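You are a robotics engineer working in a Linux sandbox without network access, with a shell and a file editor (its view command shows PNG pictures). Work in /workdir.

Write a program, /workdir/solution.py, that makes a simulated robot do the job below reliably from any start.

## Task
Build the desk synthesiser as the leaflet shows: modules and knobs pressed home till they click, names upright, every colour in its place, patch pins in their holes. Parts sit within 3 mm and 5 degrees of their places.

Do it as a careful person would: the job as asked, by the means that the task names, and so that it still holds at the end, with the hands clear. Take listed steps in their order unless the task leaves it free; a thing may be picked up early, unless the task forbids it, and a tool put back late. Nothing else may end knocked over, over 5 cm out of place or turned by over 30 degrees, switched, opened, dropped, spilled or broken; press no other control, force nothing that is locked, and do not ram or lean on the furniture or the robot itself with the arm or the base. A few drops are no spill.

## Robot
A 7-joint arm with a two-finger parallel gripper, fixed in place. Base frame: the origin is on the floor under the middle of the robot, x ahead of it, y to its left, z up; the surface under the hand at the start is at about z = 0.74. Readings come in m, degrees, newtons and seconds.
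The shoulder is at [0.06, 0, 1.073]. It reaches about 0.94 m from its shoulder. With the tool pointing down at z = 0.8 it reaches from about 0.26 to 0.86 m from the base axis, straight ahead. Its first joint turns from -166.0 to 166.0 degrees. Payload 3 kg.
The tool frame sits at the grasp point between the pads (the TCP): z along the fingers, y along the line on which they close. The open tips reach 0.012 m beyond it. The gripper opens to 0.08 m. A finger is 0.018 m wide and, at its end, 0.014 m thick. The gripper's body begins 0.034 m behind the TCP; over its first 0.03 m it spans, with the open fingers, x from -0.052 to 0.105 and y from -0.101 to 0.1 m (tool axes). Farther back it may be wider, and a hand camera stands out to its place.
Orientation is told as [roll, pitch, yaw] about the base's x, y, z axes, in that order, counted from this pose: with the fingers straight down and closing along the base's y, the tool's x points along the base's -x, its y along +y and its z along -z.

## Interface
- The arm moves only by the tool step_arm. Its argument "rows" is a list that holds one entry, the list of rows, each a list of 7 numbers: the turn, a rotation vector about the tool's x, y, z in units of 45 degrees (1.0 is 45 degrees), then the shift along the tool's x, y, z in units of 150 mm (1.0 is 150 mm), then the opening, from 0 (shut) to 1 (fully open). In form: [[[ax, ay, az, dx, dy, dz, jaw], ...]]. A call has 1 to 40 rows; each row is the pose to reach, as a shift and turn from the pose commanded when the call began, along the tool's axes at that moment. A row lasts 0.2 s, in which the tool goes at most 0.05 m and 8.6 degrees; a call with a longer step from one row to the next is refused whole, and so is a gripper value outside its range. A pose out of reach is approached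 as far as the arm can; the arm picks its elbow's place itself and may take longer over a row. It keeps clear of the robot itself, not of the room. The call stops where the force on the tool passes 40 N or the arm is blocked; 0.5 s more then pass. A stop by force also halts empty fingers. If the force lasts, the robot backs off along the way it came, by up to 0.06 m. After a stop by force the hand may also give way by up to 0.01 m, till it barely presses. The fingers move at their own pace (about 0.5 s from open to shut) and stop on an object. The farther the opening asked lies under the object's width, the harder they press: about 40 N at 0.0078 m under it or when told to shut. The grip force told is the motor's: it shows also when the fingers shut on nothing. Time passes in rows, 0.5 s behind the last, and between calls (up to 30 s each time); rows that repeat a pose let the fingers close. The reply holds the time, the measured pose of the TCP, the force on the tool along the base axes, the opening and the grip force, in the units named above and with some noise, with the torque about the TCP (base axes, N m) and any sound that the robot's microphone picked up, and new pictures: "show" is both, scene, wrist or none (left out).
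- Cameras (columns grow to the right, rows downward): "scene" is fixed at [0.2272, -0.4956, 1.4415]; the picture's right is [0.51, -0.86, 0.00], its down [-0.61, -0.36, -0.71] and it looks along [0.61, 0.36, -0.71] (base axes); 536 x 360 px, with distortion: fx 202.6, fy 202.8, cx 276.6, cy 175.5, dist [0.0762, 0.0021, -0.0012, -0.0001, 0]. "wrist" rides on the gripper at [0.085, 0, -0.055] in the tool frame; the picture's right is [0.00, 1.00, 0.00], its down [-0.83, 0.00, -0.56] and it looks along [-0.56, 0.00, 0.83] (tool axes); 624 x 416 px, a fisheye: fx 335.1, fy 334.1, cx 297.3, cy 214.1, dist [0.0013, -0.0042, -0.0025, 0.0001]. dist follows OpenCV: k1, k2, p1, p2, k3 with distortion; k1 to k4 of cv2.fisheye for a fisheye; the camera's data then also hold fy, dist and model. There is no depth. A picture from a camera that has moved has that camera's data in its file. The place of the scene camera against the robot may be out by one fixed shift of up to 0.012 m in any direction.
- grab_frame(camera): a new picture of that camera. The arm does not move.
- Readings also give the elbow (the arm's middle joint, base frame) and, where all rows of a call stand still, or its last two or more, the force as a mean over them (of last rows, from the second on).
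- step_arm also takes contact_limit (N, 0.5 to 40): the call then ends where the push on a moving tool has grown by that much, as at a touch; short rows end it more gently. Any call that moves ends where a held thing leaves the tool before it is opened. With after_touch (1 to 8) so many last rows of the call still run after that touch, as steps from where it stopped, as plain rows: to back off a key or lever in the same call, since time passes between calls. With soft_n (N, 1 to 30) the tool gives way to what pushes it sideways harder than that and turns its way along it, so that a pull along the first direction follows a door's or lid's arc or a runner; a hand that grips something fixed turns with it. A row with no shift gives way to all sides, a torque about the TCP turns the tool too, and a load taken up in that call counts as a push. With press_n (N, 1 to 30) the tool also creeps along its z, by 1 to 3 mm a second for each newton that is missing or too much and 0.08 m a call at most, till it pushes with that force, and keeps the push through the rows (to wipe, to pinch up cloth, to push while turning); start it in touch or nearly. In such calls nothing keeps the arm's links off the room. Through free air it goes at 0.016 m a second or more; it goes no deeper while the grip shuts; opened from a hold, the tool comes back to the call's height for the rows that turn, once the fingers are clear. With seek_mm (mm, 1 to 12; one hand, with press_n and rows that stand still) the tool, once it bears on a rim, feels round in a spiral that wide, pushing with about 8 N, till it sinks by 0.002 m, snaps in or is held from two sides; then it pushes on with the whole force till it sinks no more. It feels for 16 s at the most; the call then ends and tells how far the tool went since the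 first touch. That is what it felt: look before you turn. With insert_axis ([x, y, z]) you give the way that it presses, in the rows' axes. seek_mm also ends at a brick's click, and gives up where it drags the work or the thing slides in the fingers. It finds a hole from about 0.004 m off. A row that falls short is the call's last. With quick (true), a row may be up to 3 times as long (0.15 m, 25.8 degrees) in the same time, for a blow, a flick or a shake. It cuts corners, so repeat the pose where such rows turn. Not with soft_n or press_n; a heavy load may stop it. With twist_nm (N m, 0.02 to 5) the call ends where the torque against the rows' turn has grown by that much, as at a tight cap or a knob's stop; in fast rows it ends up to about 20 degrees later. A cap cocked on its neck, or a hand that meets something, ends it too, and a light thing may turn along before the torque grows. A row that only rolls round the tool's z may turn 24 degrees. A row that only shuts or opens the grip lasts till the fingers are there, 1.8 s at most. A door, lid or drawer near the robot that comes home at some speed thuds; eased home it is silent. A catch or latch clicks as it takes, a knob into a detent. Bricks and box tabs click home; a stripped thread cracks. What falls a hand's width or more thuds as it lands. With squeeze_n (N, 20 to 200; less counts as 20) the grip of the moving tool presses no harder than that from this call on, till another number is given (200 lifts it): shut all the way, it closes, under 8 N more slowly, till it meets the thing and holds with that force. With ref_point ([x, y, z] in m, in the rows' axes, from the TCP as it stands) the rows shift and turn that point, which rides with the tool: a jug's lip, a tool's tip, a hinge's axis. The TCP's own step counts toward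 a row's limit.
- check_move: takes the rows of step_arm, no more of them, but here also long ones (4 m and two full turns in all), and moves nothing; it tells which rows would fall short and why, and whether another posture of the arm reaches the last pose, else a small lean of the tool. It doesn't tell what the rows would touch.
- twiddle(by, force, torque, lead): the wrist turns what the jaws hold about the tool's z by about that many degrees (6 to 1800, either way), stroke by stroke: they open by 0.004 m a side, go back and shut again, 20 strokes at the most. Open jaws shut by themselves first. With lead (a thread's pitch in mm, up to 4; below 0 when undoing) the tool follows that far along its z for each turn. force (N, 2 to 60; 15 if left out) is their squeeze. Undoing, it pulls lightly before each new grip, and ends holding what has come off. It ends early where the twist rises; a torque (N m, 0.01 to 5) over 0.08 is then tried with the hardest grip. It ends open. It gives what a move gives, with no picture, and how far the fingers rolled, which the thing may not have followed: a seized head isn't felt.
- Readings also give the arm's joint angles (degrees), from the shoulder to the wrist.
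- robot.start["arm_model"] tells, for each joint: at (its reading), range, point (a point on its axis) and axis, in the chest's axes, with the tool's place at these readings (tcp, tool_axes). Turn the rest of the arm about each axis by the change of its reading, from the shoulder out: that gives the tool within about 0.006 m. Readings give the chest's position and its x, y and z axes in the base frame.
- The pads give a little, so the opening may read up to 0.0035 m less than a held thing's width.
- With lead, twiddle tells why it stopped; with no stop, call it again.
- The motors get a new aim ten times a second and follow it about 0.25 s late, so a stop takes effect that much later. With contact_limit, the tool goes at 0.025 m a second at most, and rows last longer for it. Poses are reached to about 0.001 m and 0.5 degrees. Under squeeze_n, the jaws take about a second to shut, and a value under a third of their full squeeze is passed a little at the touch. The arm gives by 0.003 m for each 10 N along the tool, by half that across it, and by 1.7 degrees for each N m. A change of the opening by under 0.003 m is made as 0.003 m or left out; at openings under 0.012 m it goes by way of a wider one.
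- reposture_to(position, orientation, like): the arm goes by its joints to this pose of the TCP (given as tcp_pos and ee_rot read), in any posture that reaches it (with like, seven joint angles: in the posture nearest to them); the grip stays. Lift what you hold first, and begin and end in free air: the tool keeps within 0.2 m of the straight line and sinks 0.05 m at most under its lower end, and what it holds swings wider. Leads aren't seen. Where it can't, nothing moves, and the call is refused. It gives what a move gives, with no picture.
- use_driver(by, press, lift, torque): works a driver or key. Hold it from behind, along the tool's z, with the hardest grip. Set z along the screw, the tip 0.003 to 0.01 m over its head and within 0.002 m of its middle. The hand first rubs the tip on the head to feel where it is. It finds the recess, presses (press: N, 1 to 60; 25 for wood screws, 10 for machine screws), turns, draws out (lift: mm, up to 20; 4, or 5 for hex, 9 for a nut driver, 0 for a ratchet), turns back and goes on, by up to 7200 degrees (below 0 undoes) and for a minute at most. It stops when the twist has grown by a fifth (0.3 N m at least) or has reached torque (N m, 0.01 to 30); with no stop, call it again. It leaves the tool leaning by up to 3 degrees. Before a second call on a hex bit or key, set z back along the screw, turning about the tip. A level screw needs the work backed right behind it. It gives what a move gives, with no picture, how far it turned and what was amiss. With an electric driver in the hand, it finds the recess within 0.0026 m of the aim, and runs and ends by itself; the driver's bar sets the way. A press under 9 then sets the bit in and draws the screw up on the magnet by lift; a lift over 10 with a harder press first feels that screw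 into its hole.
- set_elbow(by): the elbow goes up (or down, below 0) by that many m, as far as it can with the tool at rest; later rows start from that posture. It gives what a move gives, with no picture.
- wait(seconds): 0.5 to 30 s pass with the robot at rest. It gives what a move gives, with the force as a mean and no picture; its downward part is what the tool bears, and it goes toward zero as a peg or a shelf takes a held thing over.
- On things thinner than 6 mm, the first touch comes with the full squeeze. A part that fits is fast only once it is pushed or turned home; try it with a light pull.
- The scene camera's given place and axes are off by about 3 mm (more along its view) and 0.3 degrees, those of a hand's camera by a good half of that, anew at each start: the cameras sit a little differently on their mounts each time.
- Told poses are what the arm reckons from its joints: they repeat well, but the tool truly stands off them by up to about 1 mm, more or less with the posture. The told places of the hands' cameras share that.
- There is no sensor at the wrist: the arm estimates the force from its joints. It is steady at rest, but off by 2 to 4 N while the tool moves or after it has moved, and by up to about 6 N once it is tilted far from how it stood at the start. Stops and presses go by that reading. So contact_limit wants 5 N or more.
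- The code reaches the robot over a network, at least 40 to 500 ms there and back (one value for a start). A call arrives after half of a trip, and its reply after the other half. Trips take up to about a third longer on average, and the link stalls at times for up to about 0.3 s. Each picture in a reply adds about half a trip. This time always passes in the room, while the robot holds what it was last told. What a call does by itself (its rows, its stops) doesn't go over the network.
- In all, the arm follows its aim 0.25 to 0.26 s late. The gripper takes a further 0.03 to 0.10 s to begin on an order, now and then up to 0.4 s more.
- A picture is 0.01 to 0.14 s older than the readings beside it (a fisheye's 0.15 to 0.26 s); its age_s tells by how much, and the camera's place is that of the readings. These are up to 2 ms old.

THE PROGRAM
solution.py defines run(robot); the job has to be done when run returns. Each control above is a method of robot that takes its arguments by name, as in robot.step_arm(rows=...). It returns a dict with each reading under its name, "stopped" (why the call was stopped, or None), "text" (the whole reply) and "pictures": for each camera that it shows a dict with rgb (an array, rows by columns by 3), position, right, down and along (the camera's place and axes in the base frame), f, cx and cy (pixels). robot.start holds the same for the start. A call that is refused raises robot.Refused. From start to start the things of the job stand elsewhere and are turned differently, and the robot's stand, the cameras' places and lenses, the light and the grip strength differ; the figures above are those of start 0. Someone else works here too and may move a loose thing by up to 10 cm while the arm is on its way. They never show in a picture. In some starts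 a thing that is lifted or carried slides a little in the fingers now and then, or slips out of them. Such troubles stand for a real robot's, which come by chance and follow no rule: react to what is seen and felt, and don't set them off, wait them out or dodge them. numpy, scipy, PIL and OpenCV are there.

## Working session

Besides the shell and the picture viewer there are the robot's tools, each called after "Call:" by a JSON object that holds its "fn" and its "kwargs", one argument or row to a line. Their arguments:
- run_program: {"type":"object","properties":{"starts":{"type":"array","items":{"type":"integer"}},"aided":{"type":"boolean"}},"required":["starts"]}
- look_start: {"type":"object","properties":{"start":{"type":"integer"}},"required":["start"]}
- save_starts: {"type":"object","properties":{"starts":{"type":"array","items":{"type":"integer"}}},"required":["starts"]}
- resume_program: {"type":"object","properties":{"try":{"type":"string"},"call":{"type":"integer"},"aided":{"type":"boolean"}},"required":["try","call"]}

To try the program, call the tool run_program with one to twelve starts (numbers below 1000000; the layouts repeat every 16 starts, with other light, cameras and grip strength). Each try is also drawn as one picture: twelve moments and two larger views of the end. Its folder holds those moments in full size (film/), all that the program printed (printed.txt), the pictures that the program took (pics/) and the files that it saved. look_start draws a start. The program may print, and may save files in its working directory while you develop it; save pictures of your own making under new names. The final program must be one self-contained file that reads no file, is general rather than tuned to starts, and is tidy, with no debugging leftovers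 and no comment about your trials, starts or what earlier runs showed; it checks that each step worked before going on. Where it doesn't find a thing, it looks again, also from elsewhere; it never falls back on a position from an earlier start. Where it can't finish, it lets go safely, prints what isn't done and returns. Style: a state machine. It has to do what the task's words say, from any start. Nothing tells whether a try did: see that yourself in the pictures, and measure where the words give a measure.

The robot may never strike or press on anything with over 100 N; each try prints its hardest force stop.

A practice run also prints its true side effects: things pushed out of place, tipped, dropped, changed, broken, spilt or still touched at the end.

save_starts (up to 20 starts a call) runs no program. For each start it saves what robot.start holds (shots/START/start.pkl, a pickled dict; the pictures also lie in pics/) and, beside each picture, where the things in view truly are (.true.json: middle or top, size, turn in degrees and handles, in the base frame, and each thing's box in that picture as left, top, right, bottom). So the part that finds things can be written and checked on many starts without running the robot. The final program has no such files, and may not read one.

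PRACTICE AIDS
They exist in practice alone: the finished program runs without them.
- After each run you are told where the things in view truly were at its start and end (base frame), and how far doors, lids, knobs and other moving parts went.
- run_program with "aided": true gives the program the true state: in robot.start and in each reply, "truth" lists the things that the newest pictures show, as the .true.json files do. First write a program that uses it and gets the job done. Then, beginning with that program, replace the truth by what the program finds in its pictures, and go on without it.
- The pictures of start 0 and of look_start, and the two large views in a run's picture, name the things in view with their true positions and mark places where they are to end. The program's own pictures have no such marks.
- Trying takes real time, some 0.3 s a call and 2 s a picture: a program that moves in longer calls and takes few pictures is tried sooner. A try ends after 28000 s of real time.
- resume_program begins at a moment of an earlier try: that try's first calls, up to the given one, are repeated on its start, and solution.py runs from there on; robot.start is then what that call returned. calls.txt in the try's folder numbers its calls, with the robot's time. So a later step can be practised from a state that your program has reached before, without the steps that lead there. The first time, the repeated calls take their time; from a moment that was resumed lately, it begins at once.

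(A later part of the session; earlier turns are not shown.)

View /workdir/v/all_scene_0.png

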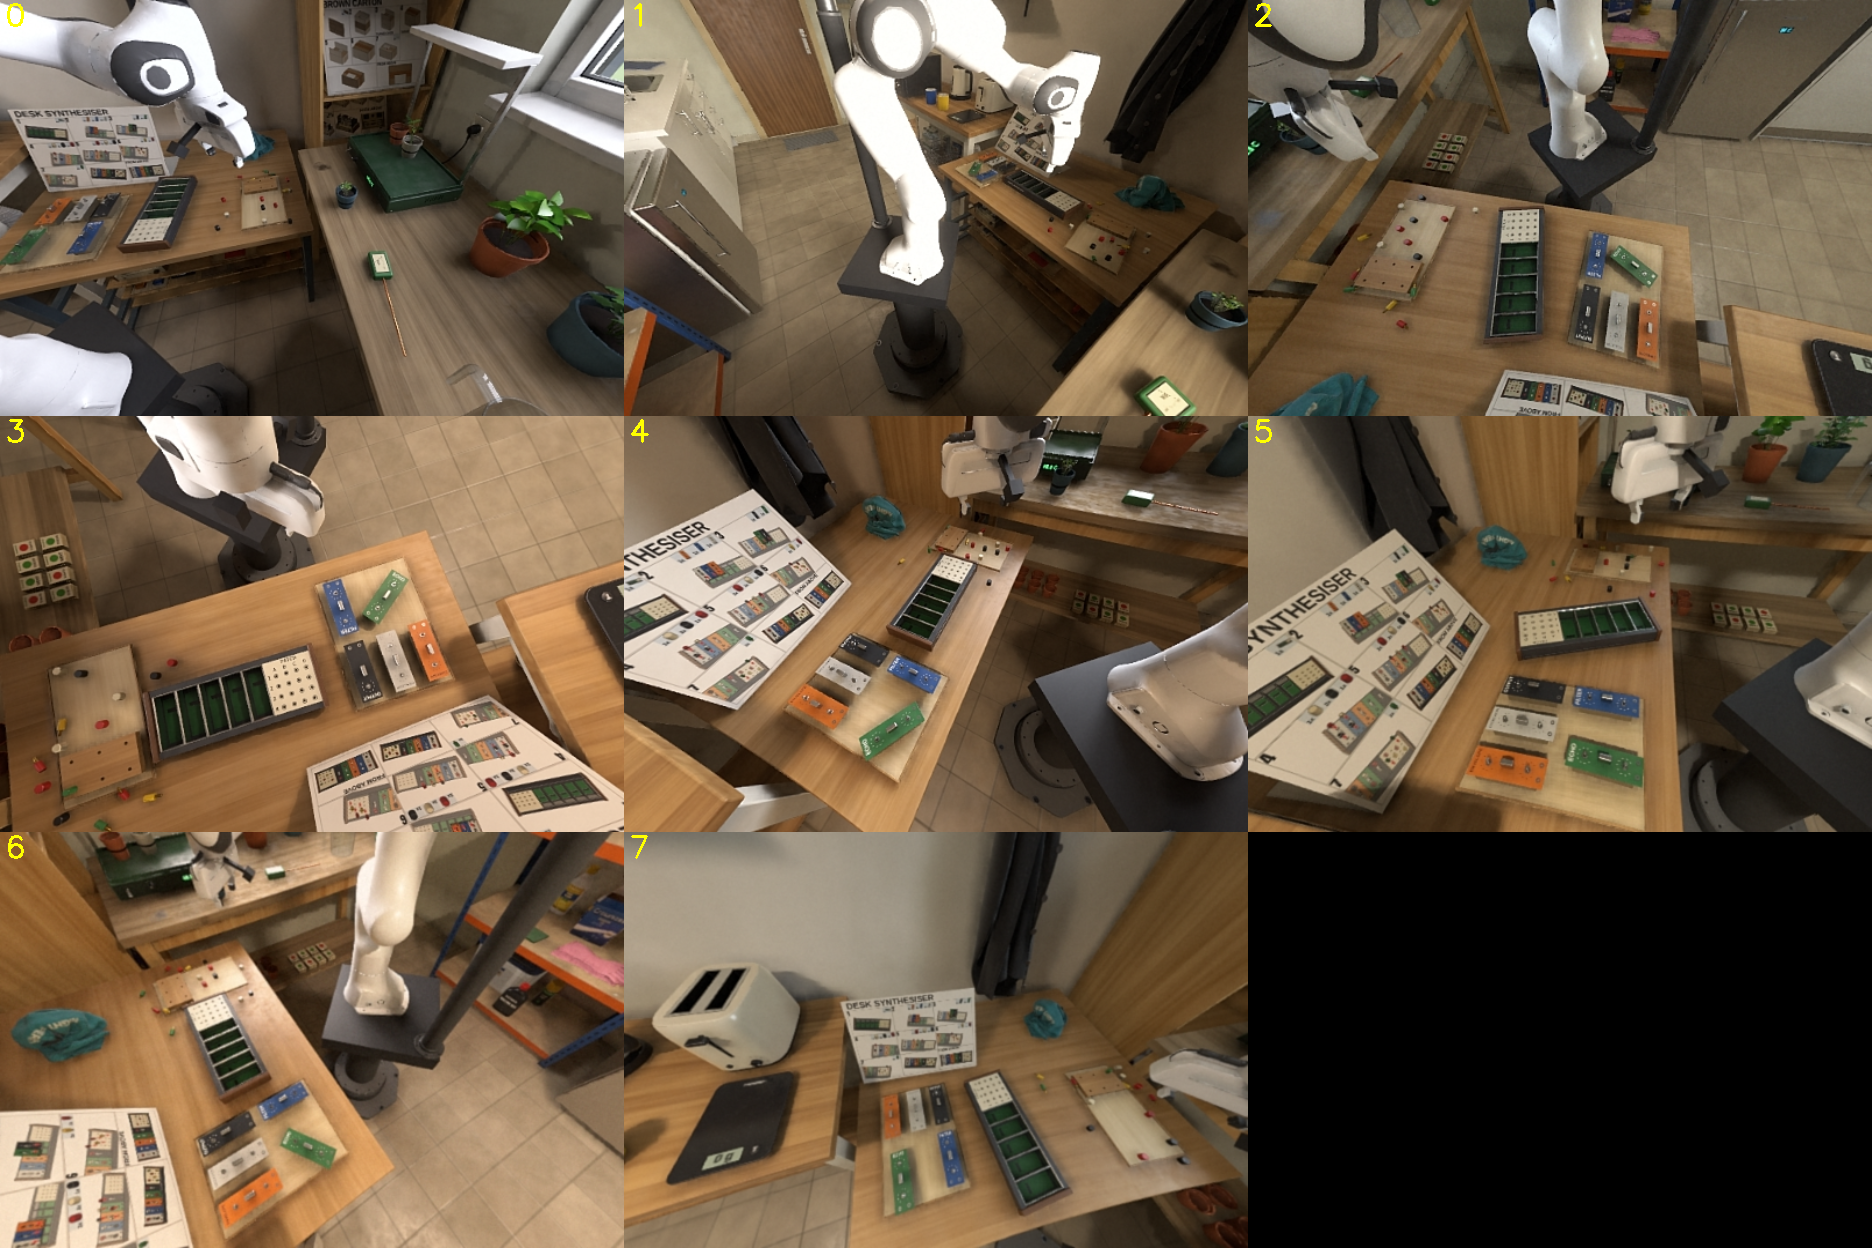

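View /workdir/v/all_wrist_0.png

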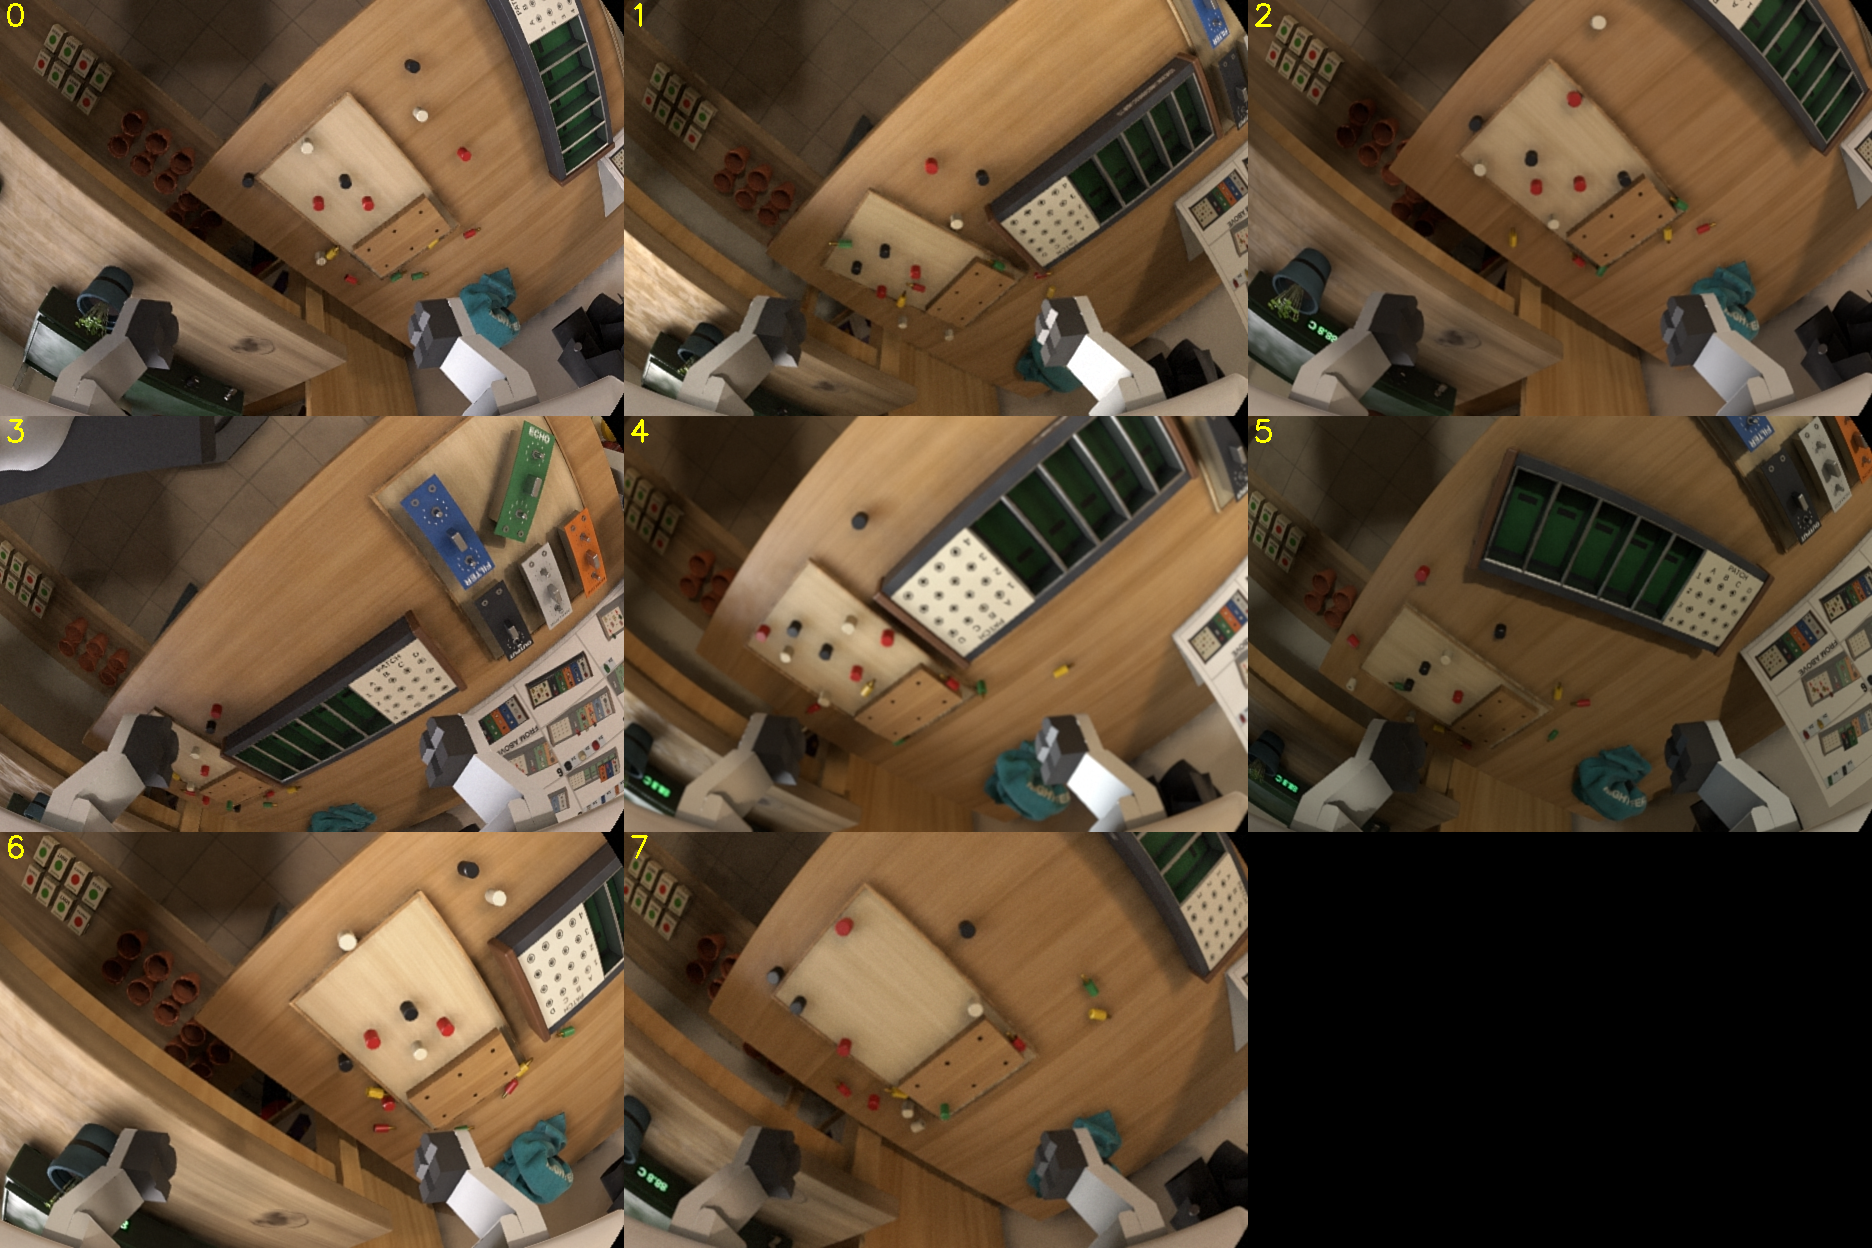

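View /workdir/v/all_scene_1.png

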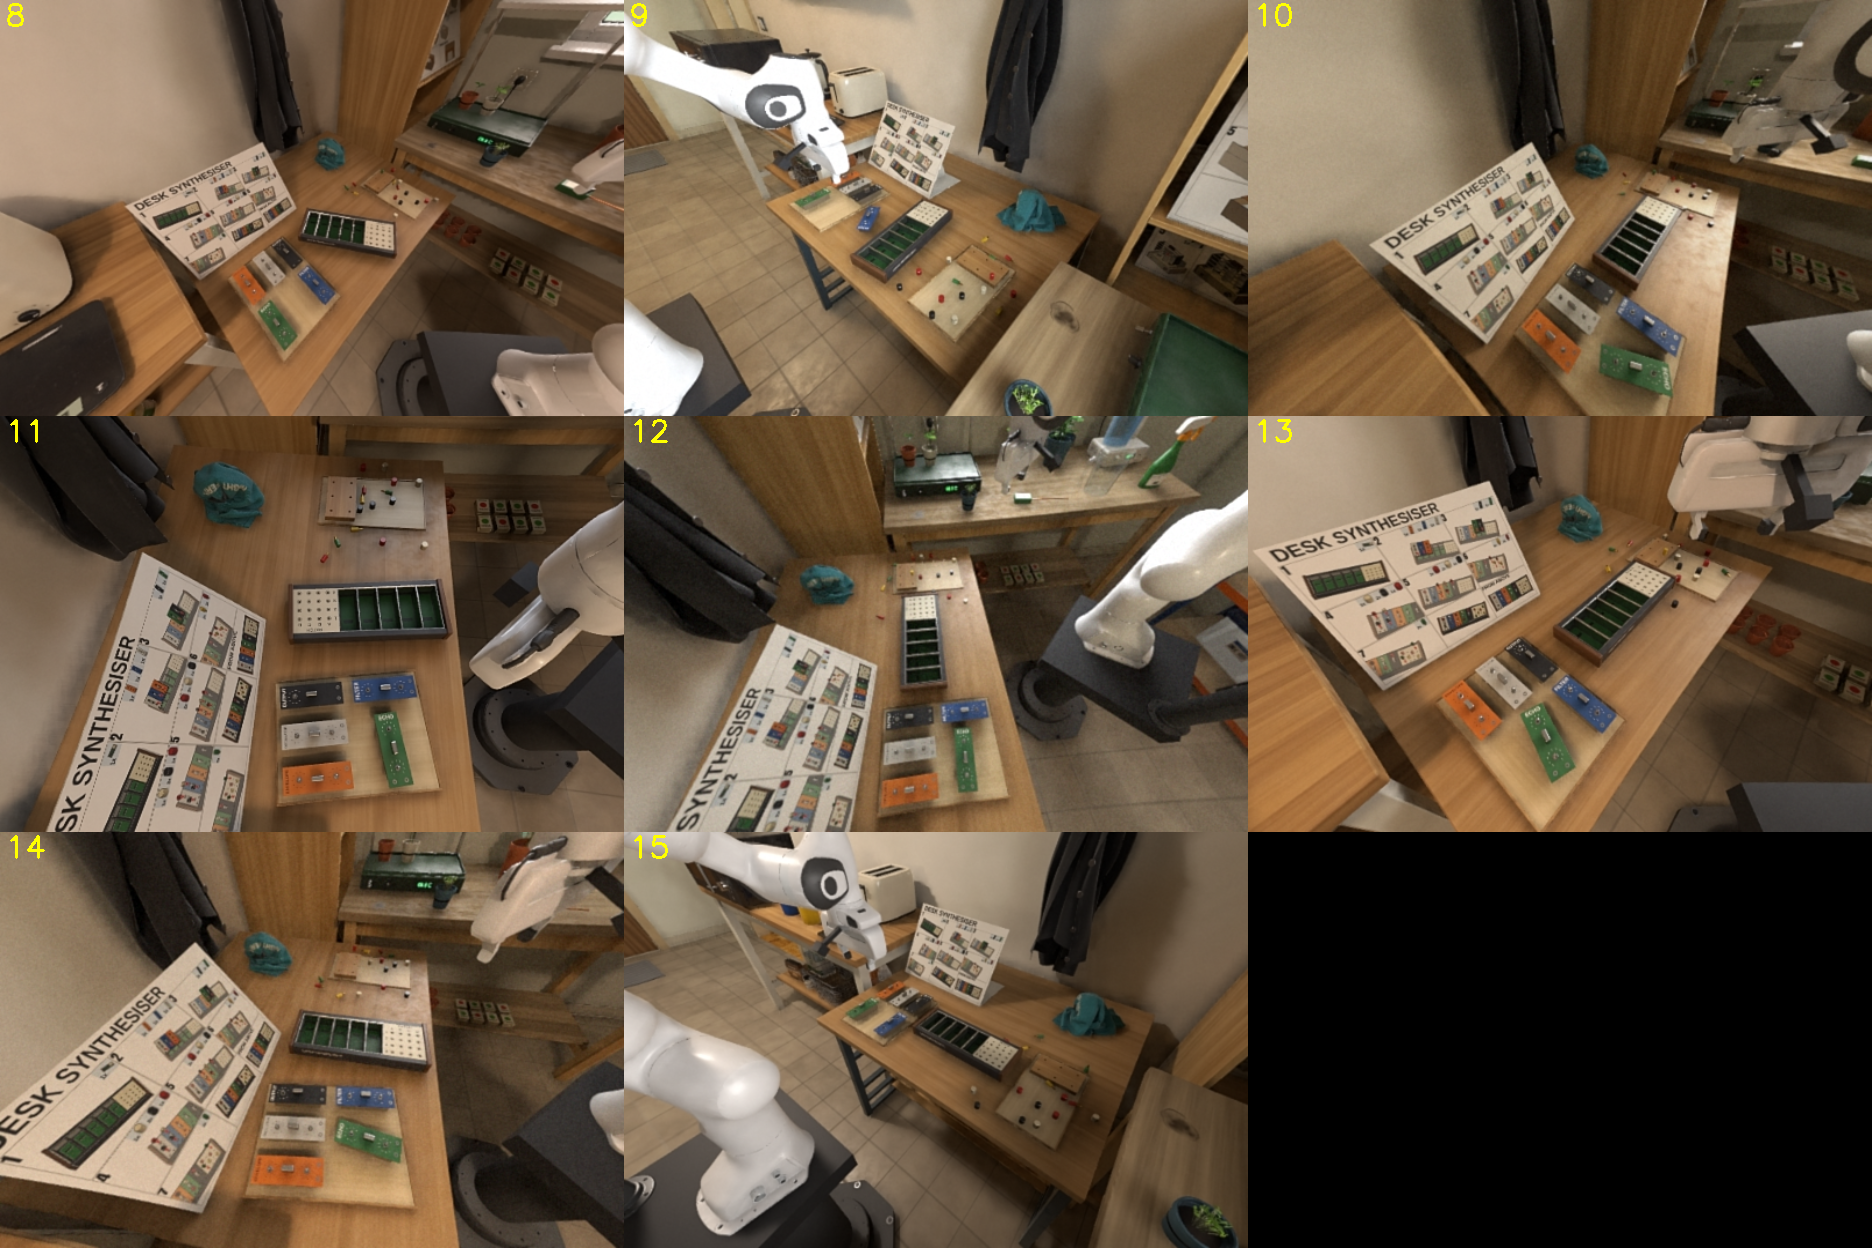

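View /workdir/v/all_wrist_1.png

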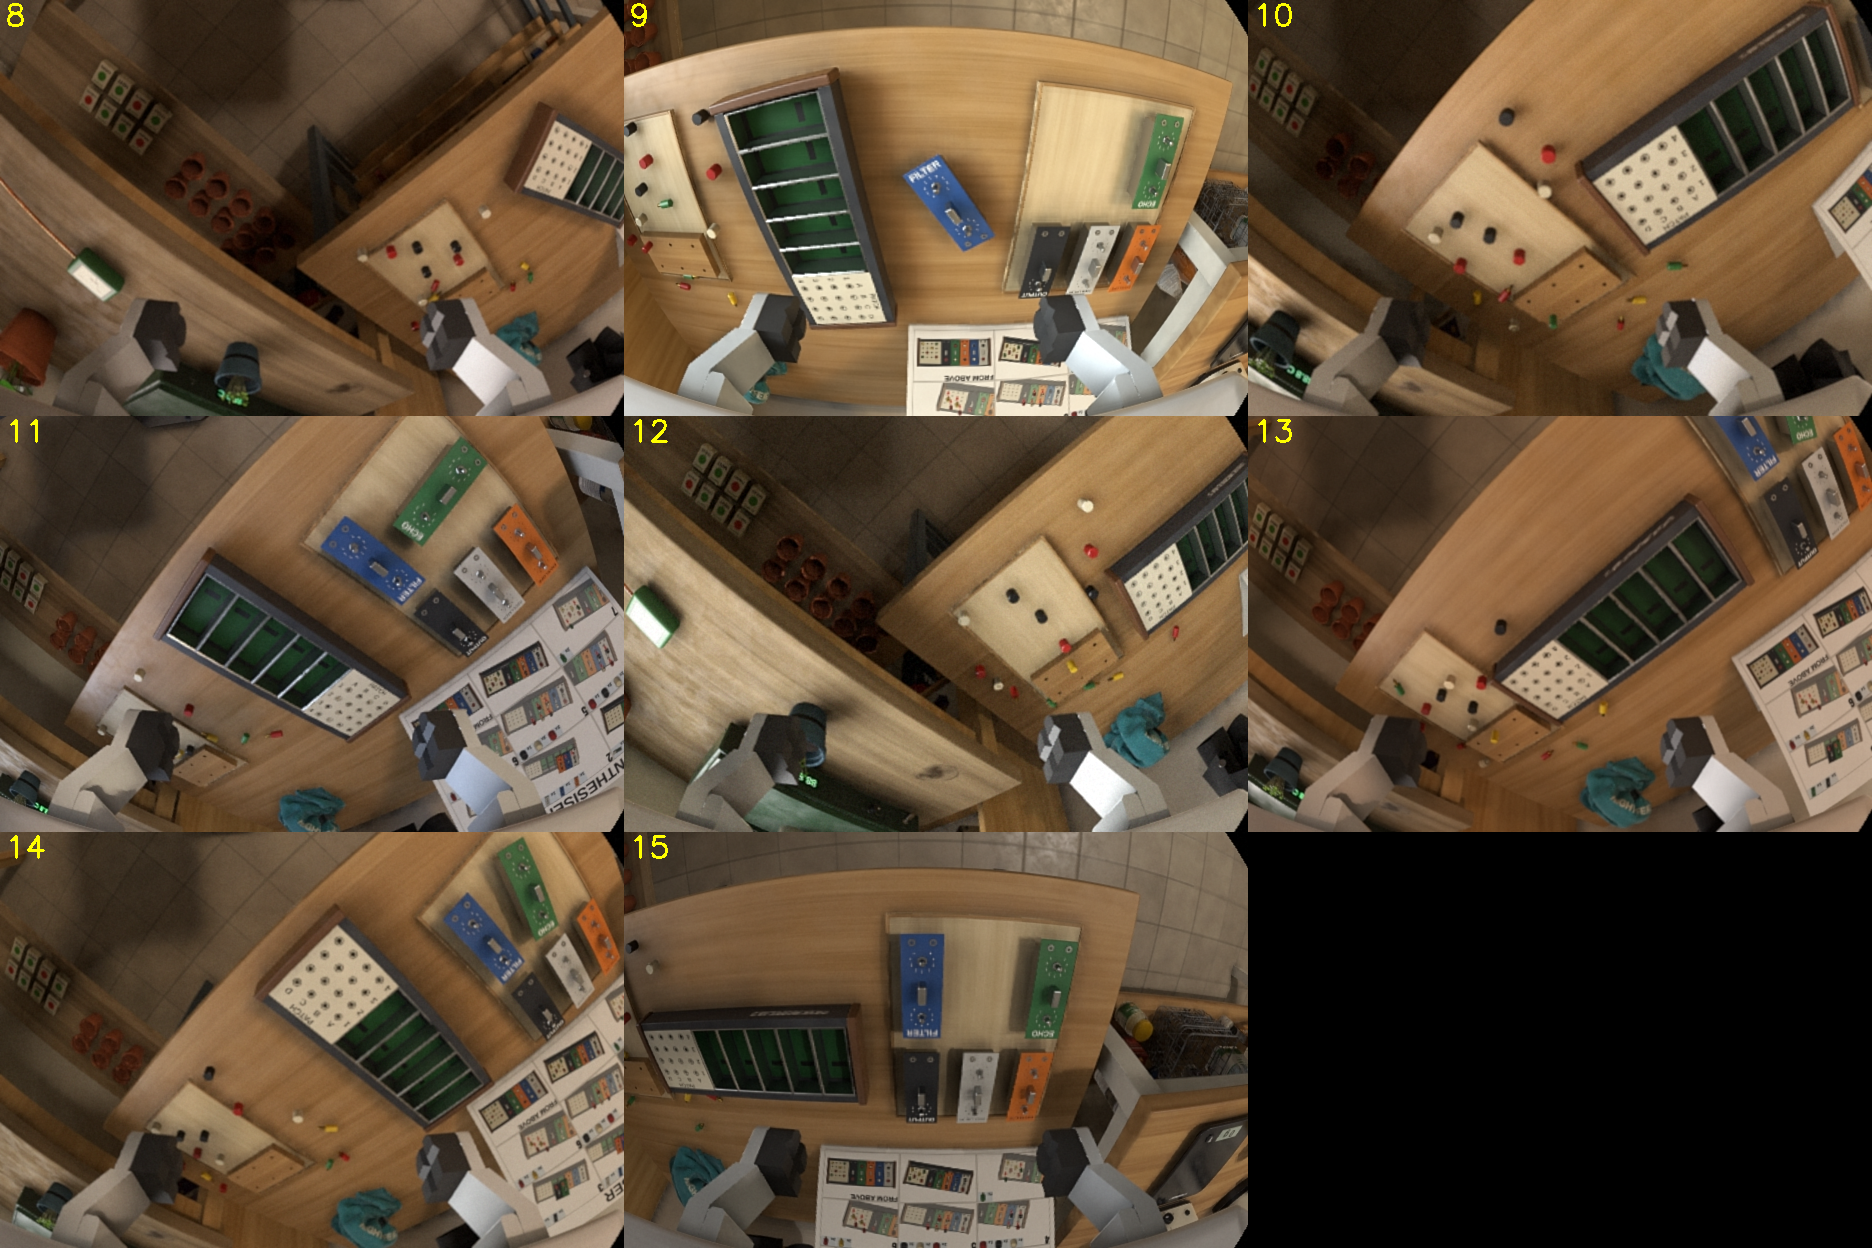

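```bash
cd /workdir && mkdir -p dev && cat > dev/lib0.py <<'E'
import numpy as np, cv2, pickle, math
from scipy.spatial.transform import Rotation as Rot
R0 = np.diag([-1., 1., -1.])
def rot_of(rpy): return Rot.from_euler('xyz', rpy, degrees=True).as_matrix() @ R0
def rpy_of(R): return Rot.from_matrix(R @ R0).as_euler('xyz', degrees=True)
def Rz(a): return Rot.from_euler('z', a, degrees=True).as_matrix()
def Ry(a): return Rot.from_euler('y', a, degrees=True).as_matrix()
def Rx(a): return Rot.from_euler('x', a, degrees=True).as_matrix()
def tool(yaw, tilt=0): return Rz(yaw) @ Ry(tilt) @ R0
CAM = np.array([0.085, 0, -0.055]); ALONG = np.array([-0.562, 0, 0.827])
class Arm:
    def __init__(s, robot):
        s.r = robot; s.last = robot.start; s.sync(); s.jaw = min(1., s.last['grip_width'] / 0.08); s.n = 0
    def sync(s):
        s.p = np.array(s.last['tcp_pos'], float); s.R = rot_of(s.last['ee_rot'])
    def rows(s, path, jaw, step=0.045, turn=8.):
        out = []; p, R = s.p, s.R
        for (q, S) in path:
            rv = Rot.from_matrix(R.T @ S).as_rotvec()
            n = max(1, int(math.ceil(max(np.linalg.norm(q - p) / step, np.degrees(np.linalg.norm(rv)) / turn))))
            for i in range(1, n + 1):
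                out.append((p + (q - p) * i / n, R @ Rot.from_rotvec(rv * i / n).as_matrix()))
            p, R = q, S
        return out
    def enc(s, poses, jaw):
        return [[list(map(float, np.r_[Rot.from_matrix(s.R.T @ S).as_rotvec() / (np.pi / 4), s.R.T @ (q - s.p) / 0.15, jaw])) for q, S in poses]]
    def go(s, p=None, R=None, jaw=None, step=0.045, turn=8., show='none', hold=0, **kw):
        p = s.p if p is None else np.array(p, float); R = s.R if R is None else R
        if jaw is not None: s.jaw = jaw
        poses = s.rows([(p, R)], s.jaw, step, turn) + [(p, R)] * hold
        while poses:
            part, poses = poses[:40], poses[40:]
            s.last = s.r.step_arm(rows=s.enc(part, s.jaw), show='none' if poses else show, **kw)
            s.p, s.R = part[-1]
            if s.last['stopped']:
                s.sync(); break
        return s.last
    def shot(s, name, cam='wrist'):
        r = s.r.grab_frame(camera=cam)
        pickle.dump({k: v for k, v in r.items()}, open(f'{name}.pkl', 'wb'))
        return r
    def look(s, target, yaw, tilt, dist):
        R = tool(yaw, tilt)
        p = np.array(target) - R @ ALONG * dist - R @ CAM
        return s.go(p, R, hold=2)
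def brief(r):
    return {k: r.get(k) for k in ('clock', 'tcp_pos', 'ee_rot', 'wrist_force', 'grip_width', 'finger_force', 'joint angles', 'stopped')}
E
cat > dev/geo.py <<'E'
import numpy as np, cv2, pickle
def project(c, P):
    P = np.asarray(P, float); d = P - c['position']
    x, y, z = d @ c['right'], d @ c['down'], d @ c['along']
    k = c['dist']
    if c['model'] == 'fisheye':
        r = np.hypot(x, y) + 1e-12; t = np.arctan2(r, z); t2 = t*t
        s = t * (1 + t2*(k[0] + t2*(k[1] + t2*(k[2] + t2*k[3])))) / r
        u, v = x*s, y*s
    else:
        x, y = x/z, y/z; r2 = x*x + y*y; g = 1 + r2*(k[0] + r2*(k[1] + r2*k[4]))
        u = x*g + 2*k[2]*x*y + k[3]*(r2 + 2*x*x); v = y*g + k[2]*(r2 + 2*y*y) + 2*k[3]*x*y
    return np.stack([c['f']*u + c['cx'], c['fy']*v + c['cy']], -1)
def ray(c, uv):
    uv = np.asarray(uv, float)
    u, v = (uv[..., 0] - c['cx'])/c['f'], (uv[..., 1] - c['cy'])/c['fy']; k = c['dist']
    if c['model'] == 'fisheye':
        r = np.hypot(u, v) + 1e-12; t = r.copy()
        for _ in range(6):
            t2 = t*t; t = r / (1 + t2*(k[0] + t2*(k[1] + t2*(k[2] + t2*k[3]))))
        x, y, z = u/r*np.sin(t), v/r*np.sin(t), np.cos(t)
    else:
        x, y = u.copy(), v.copy()
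        for _ in range(10):
            r2 = x*x + y*y; g = 1 + r2*(k[0] + r2*(k[1] + r2*k[4]))
            x, y = (u - 2*k[2]*x*y - k[3]*(r2 + 2*x*x))/g, (v - k[2]*(r2 + 2*y*y) - 2*k[3]*x*y)/g
        z = np.ones_like(x)
    d = x[..., None]*c['right'] + y[..., None]*c['down'] + z[..., None]*c['along']
    return d / np.linalg.norm(d, axis=-1, keepdims=True)
def on_plane(c, uv, z):
    d = ray(c, uv); return c['position'] + d * ((z - c['position'][2]) / d[..., 2])[..., None]
def triang(obs):
    A = np.zeros((3, 3)); b = np.zeros(3)
    for c, uv in obs:
        d = ray(c, np.array([uv]))[0]; M = np.eye(3) - np.outer(d, d); A += M; b += M @ c['position']
    return np.linalg.solve(A, b)
def ortho(c, o, ex, ey, w, h, res, interp=cv2.INTER_CUBIC):
    """picture of the plane about o: ex to the right, ey up"""
    nx, ny = int(w/res), int(h/res)
    X, Y = np.meshgrid((np.arange(nx) - (nx-1)/2)*res, -(np.arange(ny) - (ny-1)/2)*res)
    P = np.asarray(o) + X[..., None]*np.asarray(ex) + Y[..., None]*np.asarray(ey)
    uv = project(c, P).astype(np.float32)
    return cv2.remap(c['rgb'], uv[..., 0], uv[..., 1], interp)
def load(p): return pickle.load(open(p, 'rb'))
def save(p, rgb): cv2.imwrite(p, np.ascontiguousarray(rgb[..., ::-1]))
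E
cd dev && python3 -c "
from geo import *
d=load('../shots/15/start.pkl'); c=d['pictures']['wrist']
print(on_plane(c,np.array([[196,316],[430,316]]),0.745))
s=d['pictures']['scene']
k=536/624
for uv in [(923-624,904-832),(1009-624,932-832),(984-624,1002-832),(906-624,972-832)]:
    print(ray(s,np.array([uv])*k), on_plane(s,np.array([uv])*k,0.745),on_plane(s,np.array([uv])*k,0.98))
"
```

```text
[[ 0.85359979 -0.06448949  0.745     ]
 [ 0.86101873  0.36359991  0.745     ]]
[[ 0.70477415  0.63530267 -0.3157276 ]] [[1.61231242 0.90749124 0.745     ]] [[1.08774021 0.43462752 0.98      ]]
[[ 0.83764563  0.38670673 -0.38575603]] [[1.56995859 0.20391727 0.745     ]] [[ 1.05967046 -0.03166189  0.98      ]]
[[ 0.71328449  0.38037781 -0.58867474]] [[ 0.90119754 -0.04435603  0.745     ]] [[ 0.6164531  -0.19620352  0.98      ]]
[[ 0.59185116  0.62976389 -0.50310003]] [[0.87662145 0.37763107 0.745     ]] [[0.60016545 0.08346589 0.98      ]]
```

```bash
cd /workdir && cat dev/lib0.py > solution.py && cat >> solution.py <<'E'

def run(robot):
    a = Arm(robot)
    print(robot.start.keys()); print(robot.start.get('truth'))
    print([m for m in dir(robot) if not m.startswith('_')])
    a.look([0.95, 0.15, 0.86], 0, -17, 0.36); print(a.last['text']); r = a.shot('leaf_all')
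    print(r['text']); print(r.keys())
    for j, (x, z) in enumerate([(0.99, 0.92), (0.91, 0.81)]):
        for i, y in enumerate([0.29, 0.15, 0.01][::1 if j == 0 else -1]):
            a.look([x, y, z], 0, -17, 0.2); print(brief(a.last)); a.shot(f'leaf_{j}_{i}')
    a.go([0.6, 0.1, 1.0], tool(0))
    a.look([0.54, 0.12, 0.78], 0, 0, 0.17); print(brief(a.last)); a.shot('mod_a')
    a.look([0.54, 0.12, 0.78], 90, 0, 0.17); print(brief(a.last)); a.shot('mod_b')
    a.look([0.54, 0.12, 0.78], 0, 34, 0.2); print(brief(a.last)); a.shot('mod_c')
    a.look([0.64, -0.135, 0.78], 0, 34, 0.3); print(brief(a.last)); a.shot('case_a')
    a.look([0.64, -0.05, 0.78], 0, 34, 0.18); print(brief(a.last)); a.shot('case_b')
    a.look([0.64, -0.25, 0.78], 0, 34, 0.18); print(brief(a.last)); a.shot('case_c')
    a.look([0.64, -0.25, 0.78], 0, 0, 0.16); print(brief(a.last)); a.shot('case_d')
    a.look([0.6, -0.42, 0.75], -30, 20, 0.33); print(brief(a.last)); r = a.shot('tray_a'); print(r.get('truth'))
    a.look([0.6, -0.42, 0.75], -30, 0, 0.16); print(brief(a.last)); a.shot('tray_b')
    a.look([0.74, -0.28, 0.75], -30, 0, 0.17); print(brief(a.last)); a.shot('tray_c')
E
```

```text
(no output)
```

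Call:
{"fn": "run_program", "kwargs": {
  "starts": [15],
  "aided": true
}}

```text
start 15: the program ran to its end; ended at 45 s after 35 calls; force stops 0; side effects: none; picture: runs/003_start15/film.png
truly, at the start (base frame, m): synthesiser case middle [0.64, -0.135, 0.762], turned -90.0 degrees; patch pin middle [0.743, -0.24, 0.746], turned -33.0 degrees; patch pin middle [0.626, -0.513, 0.754], turned -165.0 degrees; patch pin middle [0.648, -0.437, 0.752], turned 162.0 degrees; patch pin middle [0.751, -0.31, 0.746], turned -127.0 degrees; patch pin middle [0.774, -0.498, 0.756], turned 97.0 degrees; patch pin middle [0.831, -0.32, 0.746], turned 36.0 degrees; oscillator module middle [0.69, 0.195, 0.769], turned -90.0 degrees; filter module middle [0.54, 0.12, 0.769], turned -90.0 degrees; envelope module middle [0.69, 0.27, 0.769], turned -90.0 degrees; echo module middle [0.54, 0.27, 0.769], turned -90.0 degrees; output module middle [0.69, 0.12, 0.769], turned -90.0 degrees; round knob middle [0.574, -0.373, 0.754], turned -132.0 degrees; round knob middle [0.56, -0.435, 0.754], turned 0.0 degrees; round knob middle [0.503, -0.456, 0.754], turned -80.0 degrees; round knob middle [0.459, -0.301, 0.748], turned 29.0 degrees
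truly, at the end (base frame, m): synthesiser case middle [0.64, -0.135, 0.762], turned -90.0 degrees; patch pin middle [0.743, -0.24, 0.746], turned -33.0 degrees; patch pin middle [0.626, -0.513, 0.754], turned -165.0 degrees; patch pin middle [0.648, -0.437, 0.752], turned 162.0 degrees; patch pin middle [0.751, -0.31, 0.746], turned -127.0 degrees; patch pin middle [0.774, -0.498, 0.756], turned 97.0 degrees; patch pin middle [0.831, -0.32, 0.746], turned 36.0 degrees; oscillator module middle [0.69, 0.195, 0.769], turned -90.0 degrees; filter module middle [0.54, 0.12, 0.769], turned -90.0 degrees; envelope module middle [0.69, 0.27, 0.769], turned -90.0 degrees; echo module middle [0.54, 0.27, 0.769], turned -90.0 degrees; output module middle [0.69, 0.12, 0.769], turned -90.0 degrees; round knob middle [0.574, -0.373, 0.754], turned -132.0 degrees; round knob middle [0.56, -0.435, 0.754], turned 0.0 degrees; round knob middle [0.503, -0.456, 0.754], turned -80.0 degrees; round knob middle [0.459, -0.301, 0.748], turned 29.0 degrees
, 0.752]}, {'name': 'patch pin', 'centre': [0.626, -0.513, 0.754], 'size': [0.012, 0.012, 0.033], 'yaw': -165.0, 'tilt': 100, 'foot_top_z': [0.745, 0.764]}, {'name': 'patch pin', 'centre': [0.648, -0.437, 0.752], 'size': [0.012, 0.012, 0.033], 'yaw': 162.0, 'tilt': 90, 'foot_top_z': [0.746, 0.758]}, {'name': 'patch pin', 'centre': [0.751, -0.31, 0.746], 'size': [0.012, 0.012, 0.033], 'yaw': -127.0, 'tilt': 90, 'foot_top_z': [0.74, 0.752]}, {'name': 'patch pin', 'centre': [0.774, -0.498, 0.756], 'size': [0.012, 0.012, 0.033], 'yaw': 97.0, 'tilt': 180, 'foot_top_z': [0.74, 0.773]}, {'name': 'patch pin', 'centre': [0.831, -0.32, 0.746], 'size': [0.012, 0.012, 0.033], 'yaw': 36.0, 'tilt': 90, 'foot_top_z': [0.74, 0.752]}, {'name': 'oscillator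 module', 'centre': [0.69, 0.195, 0.769], 'size': [0.045, 0.128, 0.046], 'yaw': -90.0, 'tilt': 0, 'foot_top_z': [0.746, 0.792]}, {'name': 'filter module', 'centre': [0.54, 0.12, 0.769], 'size': [0.045, 0.128, 0.046], 'yaw': -90.0, 'tilt': 0, 'foot_top_z': [0.746, 0.792]}, {'name': 'envelope module', 'centre': [0.69, 0.27, 0.769], 'size': [0.045, 0.128, 0.046], 'yaw': -90.0, 'tilt': 0, 'foot_top_z': [0.746, 0.792]}, {'name': 'echo module', 'centre': [0.54, 0.27, 0.769], 'size': [0.045, 0.128, 0.046], 'yaw': -90.0, 'tilt': 0, 'foot_top_z': [0.746, 0.792]}, {'name': 'output module', 'centre': [0.69, 0.12, 0.769], 'size': [0.045, 0.128, 0.046], 'yaw': -90.0, 'tilt': 0, 'foot_top_z': [0.746, 0.792]}, {'name': 'round knob', 'centre': [0.574, -0.373, 0.754], 'size': [0.016, 0.016, 0.017], 'yaw': -132.0, 'tilt': 0, 'foot_top_z': [0.746, 0.763]}, {'name': 'round knob', 'centre': [0.56, -0.435, 0.754], 'size': [0.016, 0.016, 0.017], 'yaw': 0.0, 'tilt': 0, 'foot_top_z': [0.746, 0.763]}, {'name': 'round knob', 'centre': [0.503, -0.456, 0.754], 'size': [0.016, 0.016, 0.017], 'yaw': -80.0, 'tilt': 0, 'foot_top_z': [0.746, 0.763]}, {'name': 'round knob', 'centre': [0.459, -0.301, 0.748], 'size': [0.016, 0.016, 0.017], 'yaw': 29.0, 'tilt': 0, 'foot_top_z': [0.74, 0.757]}]
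{'clock': 42.5, 'tcp_pos': [0.5383, -0.4655, 0.8417], 'ee_rot': [0.0, 0.0, -30.0], 'wrist_force': [-0.2, 1.0, 2.6], 'grip_width': 0.0802, 'finger_force': 0.1, 'joint angles': [-24.3, 40.1, -22.4, 99.0, 20.3, 44.9, -26.5], 'stopped': None}
{'clock': 44.9, 'tcp_pos': [0.6741, -0.323, 0.8493], 'ee_rot': [0.0, 0.0, -30.0], 'wrist_force': [0.0, 2.0, 1.0], 'grip_width': 0.0802, 'finger_force': 0.0, 'joint angles': [-11.1, 42.8, -19.9, 91.8, 18.0, 48.5, -8.1], 'stopped': None}
```

```bash
cd /workdir && ls -R runs/003_start15 | head -70; cut -c1-600 runs/003_start15/printed.txt | head -60; cat runs/003_start15/calls.txt | cut -c1-200| head -10
```

```text
runs/003_start15:
calls.txt
case_a.pkl
case_b.pkl
case_c.pkl
case_d.pkl
film
film.png
leaf_0_0.pkl
leaf_0_1.pkl
leaf_0_2.pkl
leaf_1_0.pkl
leaf_1_1.pkl
leaf_1_2.pkl
leaf_all.pkl
mod_a.pkl
mod_b.pkl
mod_c.pkl
pics
printed.txt
solution.py
tray_a.pkl
tray_b.pkl
tray_c.pkl

runs/003_start15/film:
00_0s.png
01_7s.png
02_7s.png
03_14s.png
04_20s.png
05_28s.png
06_28s.png
07_33s.png
08_38s.png
09_45s.png
10_45s.png
11_45s.png

runs/003_start15/pics:
000_scene.json
000_scene.png
000_wrist.json
000_wrist.png
002_wrist.json
002_wrist.png
004_wrist.json
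004_wrist.png
007_wrist.json
007_wrist.png
009_wrist.json
009_wrist.png
011_wrist.json
011_wrist.png
014_wrist.json
014_wrist.png
016_wrist.json
016_wrist.png
020_wrist.json
020_wrist.png
022_wrist.json
022_wrist.png
025_wrist.json
025_wrist.png
027_wrist.json
027_wrist.png
030_wrist.json
030_wrist.png
032_wrist.json
032_wrist.png
dict_keys(['stopped', 'text', 'clock', 'tcp_pos', 'ee_rot', 'wrist_force', 'moment', 'grip_width', 'finger_force', 'joint angles', 'elbow', 'chest position', 'chest axes', 'truth', 'pictures', 'arm_model'])
[{'name': 'synthesiser case', 'centre': [0.64, -0.135, 0.762], 'size': [0.36, 0.14, 0.044], 'yaw': -90.0, 'tilt': 0, 'foot_top_z': [0.74, 0.784]}, {'name': 'patch pin', 'centre': [0.743, -0.24, 0.746], 'size': [0.012, 0.012, 0.033], 'yaw': -33.0, 'tilt': 90, 'foot_top_z': [0.74, 0.752]}, {'name': 'patch pin', 'centre': [0.626, -0.513, 0.754], 'size': [0.012, 0.012, 0.033], 'yaw': -165.0, 'tilt': 100, 'foot_top_z': [0.745, 0.764]}, {'name': 'patch pin', 'centre': [0.648, -0.437, 0.752], 'size': [0.012, 0.012, 0.033], 'yaw': 162.0, 'tilt': 90, 'foot_top_z': [0.746, 0.758]}, {'name': 'patch pin',
['Refused', 'start']
clock: 2.4
tcp_pos: [0.767, 0.1493, 1.0577]
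ee_rot: [0.1, -16.9, 0.1]
wrist_force: [-2.2, 4.3, 1.2]
mean force: [-1.16, 3.64, 1.44]
moment: [-0.57, -0.11, -0.21]
grip_width: 0.0802
finger_force: 0.1
joint angles: [13.3, 23.0, -0.9, 93.9, -4.4, 46.5, 15.0]
elbow: [0.2549, 0.0451, 1.3312]
joints allow a turn about the tool's z of: [110.0, -240.0]
chest position: [-0.0001, -0.0001, 1.0733]
chest axes: [[1.0, 0.0, 0.0], [0.0, 1.0, 0.0], [0.0, 0.0, 1.0]]
taken
dict_keys(['stopped', 'text', 'taken', 'truth', 'pictures'])
{'clock': 4.7, 'tcp_pos': [0.874, 0.2413, 1.0311], 'ee_rot': [0.0, -16.9, 0.1], 'wrist_force': [-1.4, 0.3, 0.5], 'grip_width': 0.0802, 'finger_force': 0.0, 'joint angles': [17.6, 65.1, 0.0, 26.3, -5.2, 72.6, 18.3], 'stopped': None}
{'clock': 7.0, 'tcp_pos': [0.8744, 0.1013, 1.0316], 'ee_rot': [0.1, -17.0, 0.1], 'wrist_force': [-1.0, 1.5, 3.5], 'grip_width': 0.0802, 'finger_force': 0.1, 'joint angles': [8.3, 46.0, -1.5, 60.3, -1.2, 56.8, 7.9], 'stopped': None}
{'clock': 9.2, 'tcp_pos': [0.8743, -0.0383, 1.0315], 'ee_rot': [0.1, -17.0, 0.1], 'wrist_force': [-1.0, 2.7, 0.8], 'grip_width': 0.0802, 'finger_force': 0.1, 'joint angles': [-2.3, 44.3, -1.0, 63.3, 2.0, 55.5, -3.9], 'stopped': None}
{'clock': 11.4, 'tcp_pos': [0.7944, -0.0393, 0.9219], 'ee_rot': [0.1, -17.0, 0.1], 'wrist_force': [-1.1, 0.7, 0.4], 'grip_width': 0.0802, 'finger_force': 0.1, 'joint angles': [-2.6, 34.8, -0.6, 96.5, 2.6, 31.8, -5.1], 'stopped': None}
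{'clock': 13.6, 'tcp_pos': [0.7945, 0.1012, 0.9213], 'ee_rot': [0.1, -17.0, 0.1], 'wrist_force': [-0.5, 0.5, 0.7], 'grip_width': 0.0802, 'finger_force': 0.0, 'joint angles': [10.2, 35.9, -2.4, 94.7, -1.7, 32.7, 9.7], 'stopped': None}
{'clock': 15.8, 'tcp_pos': [0.7943, 0.2417, 0.9214], 'ee_rot': [0.1, -17.0, 0.1], 'wrist_force': [-0.2, 0.3, 1.3], 'grip_width': 0.0802, 'finger_force': 0.0, 'joint angles': [21.8, 41.8, -3.6, 84.2, -5.0, 38.2, 22.8], 'stopped': None}
{'clock': 20.4, 'tcp_pos': [0.4722, 0.0715, 0.8789], 'ee_rot': [-0.1, -0.1, 0.2], 'wrist_force': [-0.4, 3.7, 0.2], 'grip_width': 0.0802, 'finger_force': 0.0, 'joint angles': [13.0, -0.3, -3.2, 153.0, -0.3, 27.3, 9.9], 'stopped': None}
{'clock': 24.2, 'tcp_pos': [0.4831, 0.0608, 0.8791], 'ee_rot': [0.2, -0.1, 90.1], 'wrist_force': [0.8, -0.5, 0.8], 'grip_width': 0.0802, 'finger_force': 0.2, 'joint angles': [11.3, 1.0, -3.1, 151.2, 0.4, 28.0, -82.2], 'stopped': None}
{'clock': 28.0, 'tcp_pos': [0.5225, 0.0713, 0.9003], 'ee_rot': [-0.1, 33.7, 0.0], 'wrist_force': [0.2, 0.6, 1.5], 'grip_width': 0.0802, 'finger_force': 0.1, 'joint angles': [13.9, 19.9, -7.1, 116.7, 6.1, 77.3, 3.4], 'stopped': None}
{'clock': 30.8, 'tcp_pos': [0.6209, -0.1832, 1.0007], 'ee_rot': [-0.1, 33.7, 0.0], 'wrist_force': [-1.7, 0.0, 1.9], 'grip_width': 0.0802, 'finger_force': 0.0, 'joint angles': [-1.7, 33.8, -17.6, 80.4, -1.0, 99.2, -19.3], 'stopped': None}
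{'clock': 33.0, 'tcp_pos': [0.6219, -0.0983, 0.8807], 'ee_rot': [-0.1, 33.9, 0.0], 'wrist_force': [-1.2, -1.5, 1.6], 'grip_width': 0.0802, 'finger_force': 0.0, 'joint angles': [2.8, 38.4, -13.7, 90.5, 2.5, 85.4, -11.5], 'stopped': None}
{'clock': 35.5, 'tcp_pos': [0.6218, -0.2987, 0.8807], 'ee_rot': [0.0, 33.9, 0.0], 'wrist_force': [0.6, -0.7, 2.4], 'grip_width': 0.0802, 'finger_force': 0.0, 'joint angles': [-10.6, 50.3, -19.4, 71.8, -0.1, 90.4, -27.5], 'stopped': None}
{'clock': 37.9, 'tcp_pos': [0.5782, -0.2982, 0.871], 'ee_rot': [-0.2, 0.0, 0.2], 'wrist_force': [-1.7, 1.4, -0.4], 'grip_width': 0.0802, 'finger_force': 0.0, 'joint angles': [-14.0, 25.4, -16.3, 116.8, 10.7, 39.0, -37.2], 'stopped': None}
{'clock': 40.3, 'tcp_pos': [0.5252, -0.458, 1.003], 'ee_rot': [-0.1, 20.0, -29.9], 'wrist_force': [0.4, -0.3, 2.1], 'grip_width': 0.0802, 'finger_force': 0.1, 'joint angles': [-25.0, 37.8, -25.7, 75.1, 9.0, 89.5, -20.2], 'stopped': None}
[{'name': 'synthesiser case', 'centre': [0.64, -0.135, 0.762], 'size': [0.36, 0.14, 0.044], 'yaw': -90.0, 'tilt': 0, 'foot_top_z': [0.74, 0.784]}, {'name': 'patch pin', 'centre': [0.743, -0.24, 0.746], 'size': [0.012, 0.012, 0.033], 'yaw': -33.0, 'tilt': 90, 'foot_top_z': [0.74, 0.752]}, {'name': 'patch pin', 'centre': [0.626, -0.513, 0.754], 'size': [0.012, 0.012, 0.033], 'yaw': -165.0, 'tilt': 100, 'foot_top_z': [0.745, 0.764]}, {'name': 'patch pin', 'centre': [0.648, -0.437, 0.752], 'size': [0.012, 0.012, 0.033], 'yaw': 162.0, 'tilt': 90, 'foot_top_z': [0.746, 0.758]}, {'name': 'patch pin',
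{'clock': 42.5, 'tcp_pos': [0.5383, -0.4655, 0.8417], 'ee_rot': [0.0, 0.0, -30.0], 'wrist_force': [-0.2, 1.0, 2.6], 'grip_width': 0.0802, 'finger_force': 0.1, 'joint angles': [-24.3, 40.1, -22.4, 99.0, 20.3, 44.9, -26.5], 'stopped': None}
{'clock': 44.9, 'tcp_pos': [0.6741, -0.323, 0.8493], 'ee_rot': [0.0, 0.0, -30.0], 'wrist_force': [0.0, 2.0, 1.0], 'grip_width': 0.0802, 'finger_force': 0.0, 'joint angles': [-11.1, 42.8, -19.9, 91.8, 18.0, 48.5, -8.1], 'stopped': None}
1 2.4 s step_arm
2 2.6 s grab_frame
3 4.7 s step_arm
4 4.8 s grab_frame
5 7.0 s step_arm
6 7.2 s grab_frame
7 9.2 s step_arm
8 9.4 s grab_frame
9 11.4 s step_arm
10 11.6 s grab_frame
```

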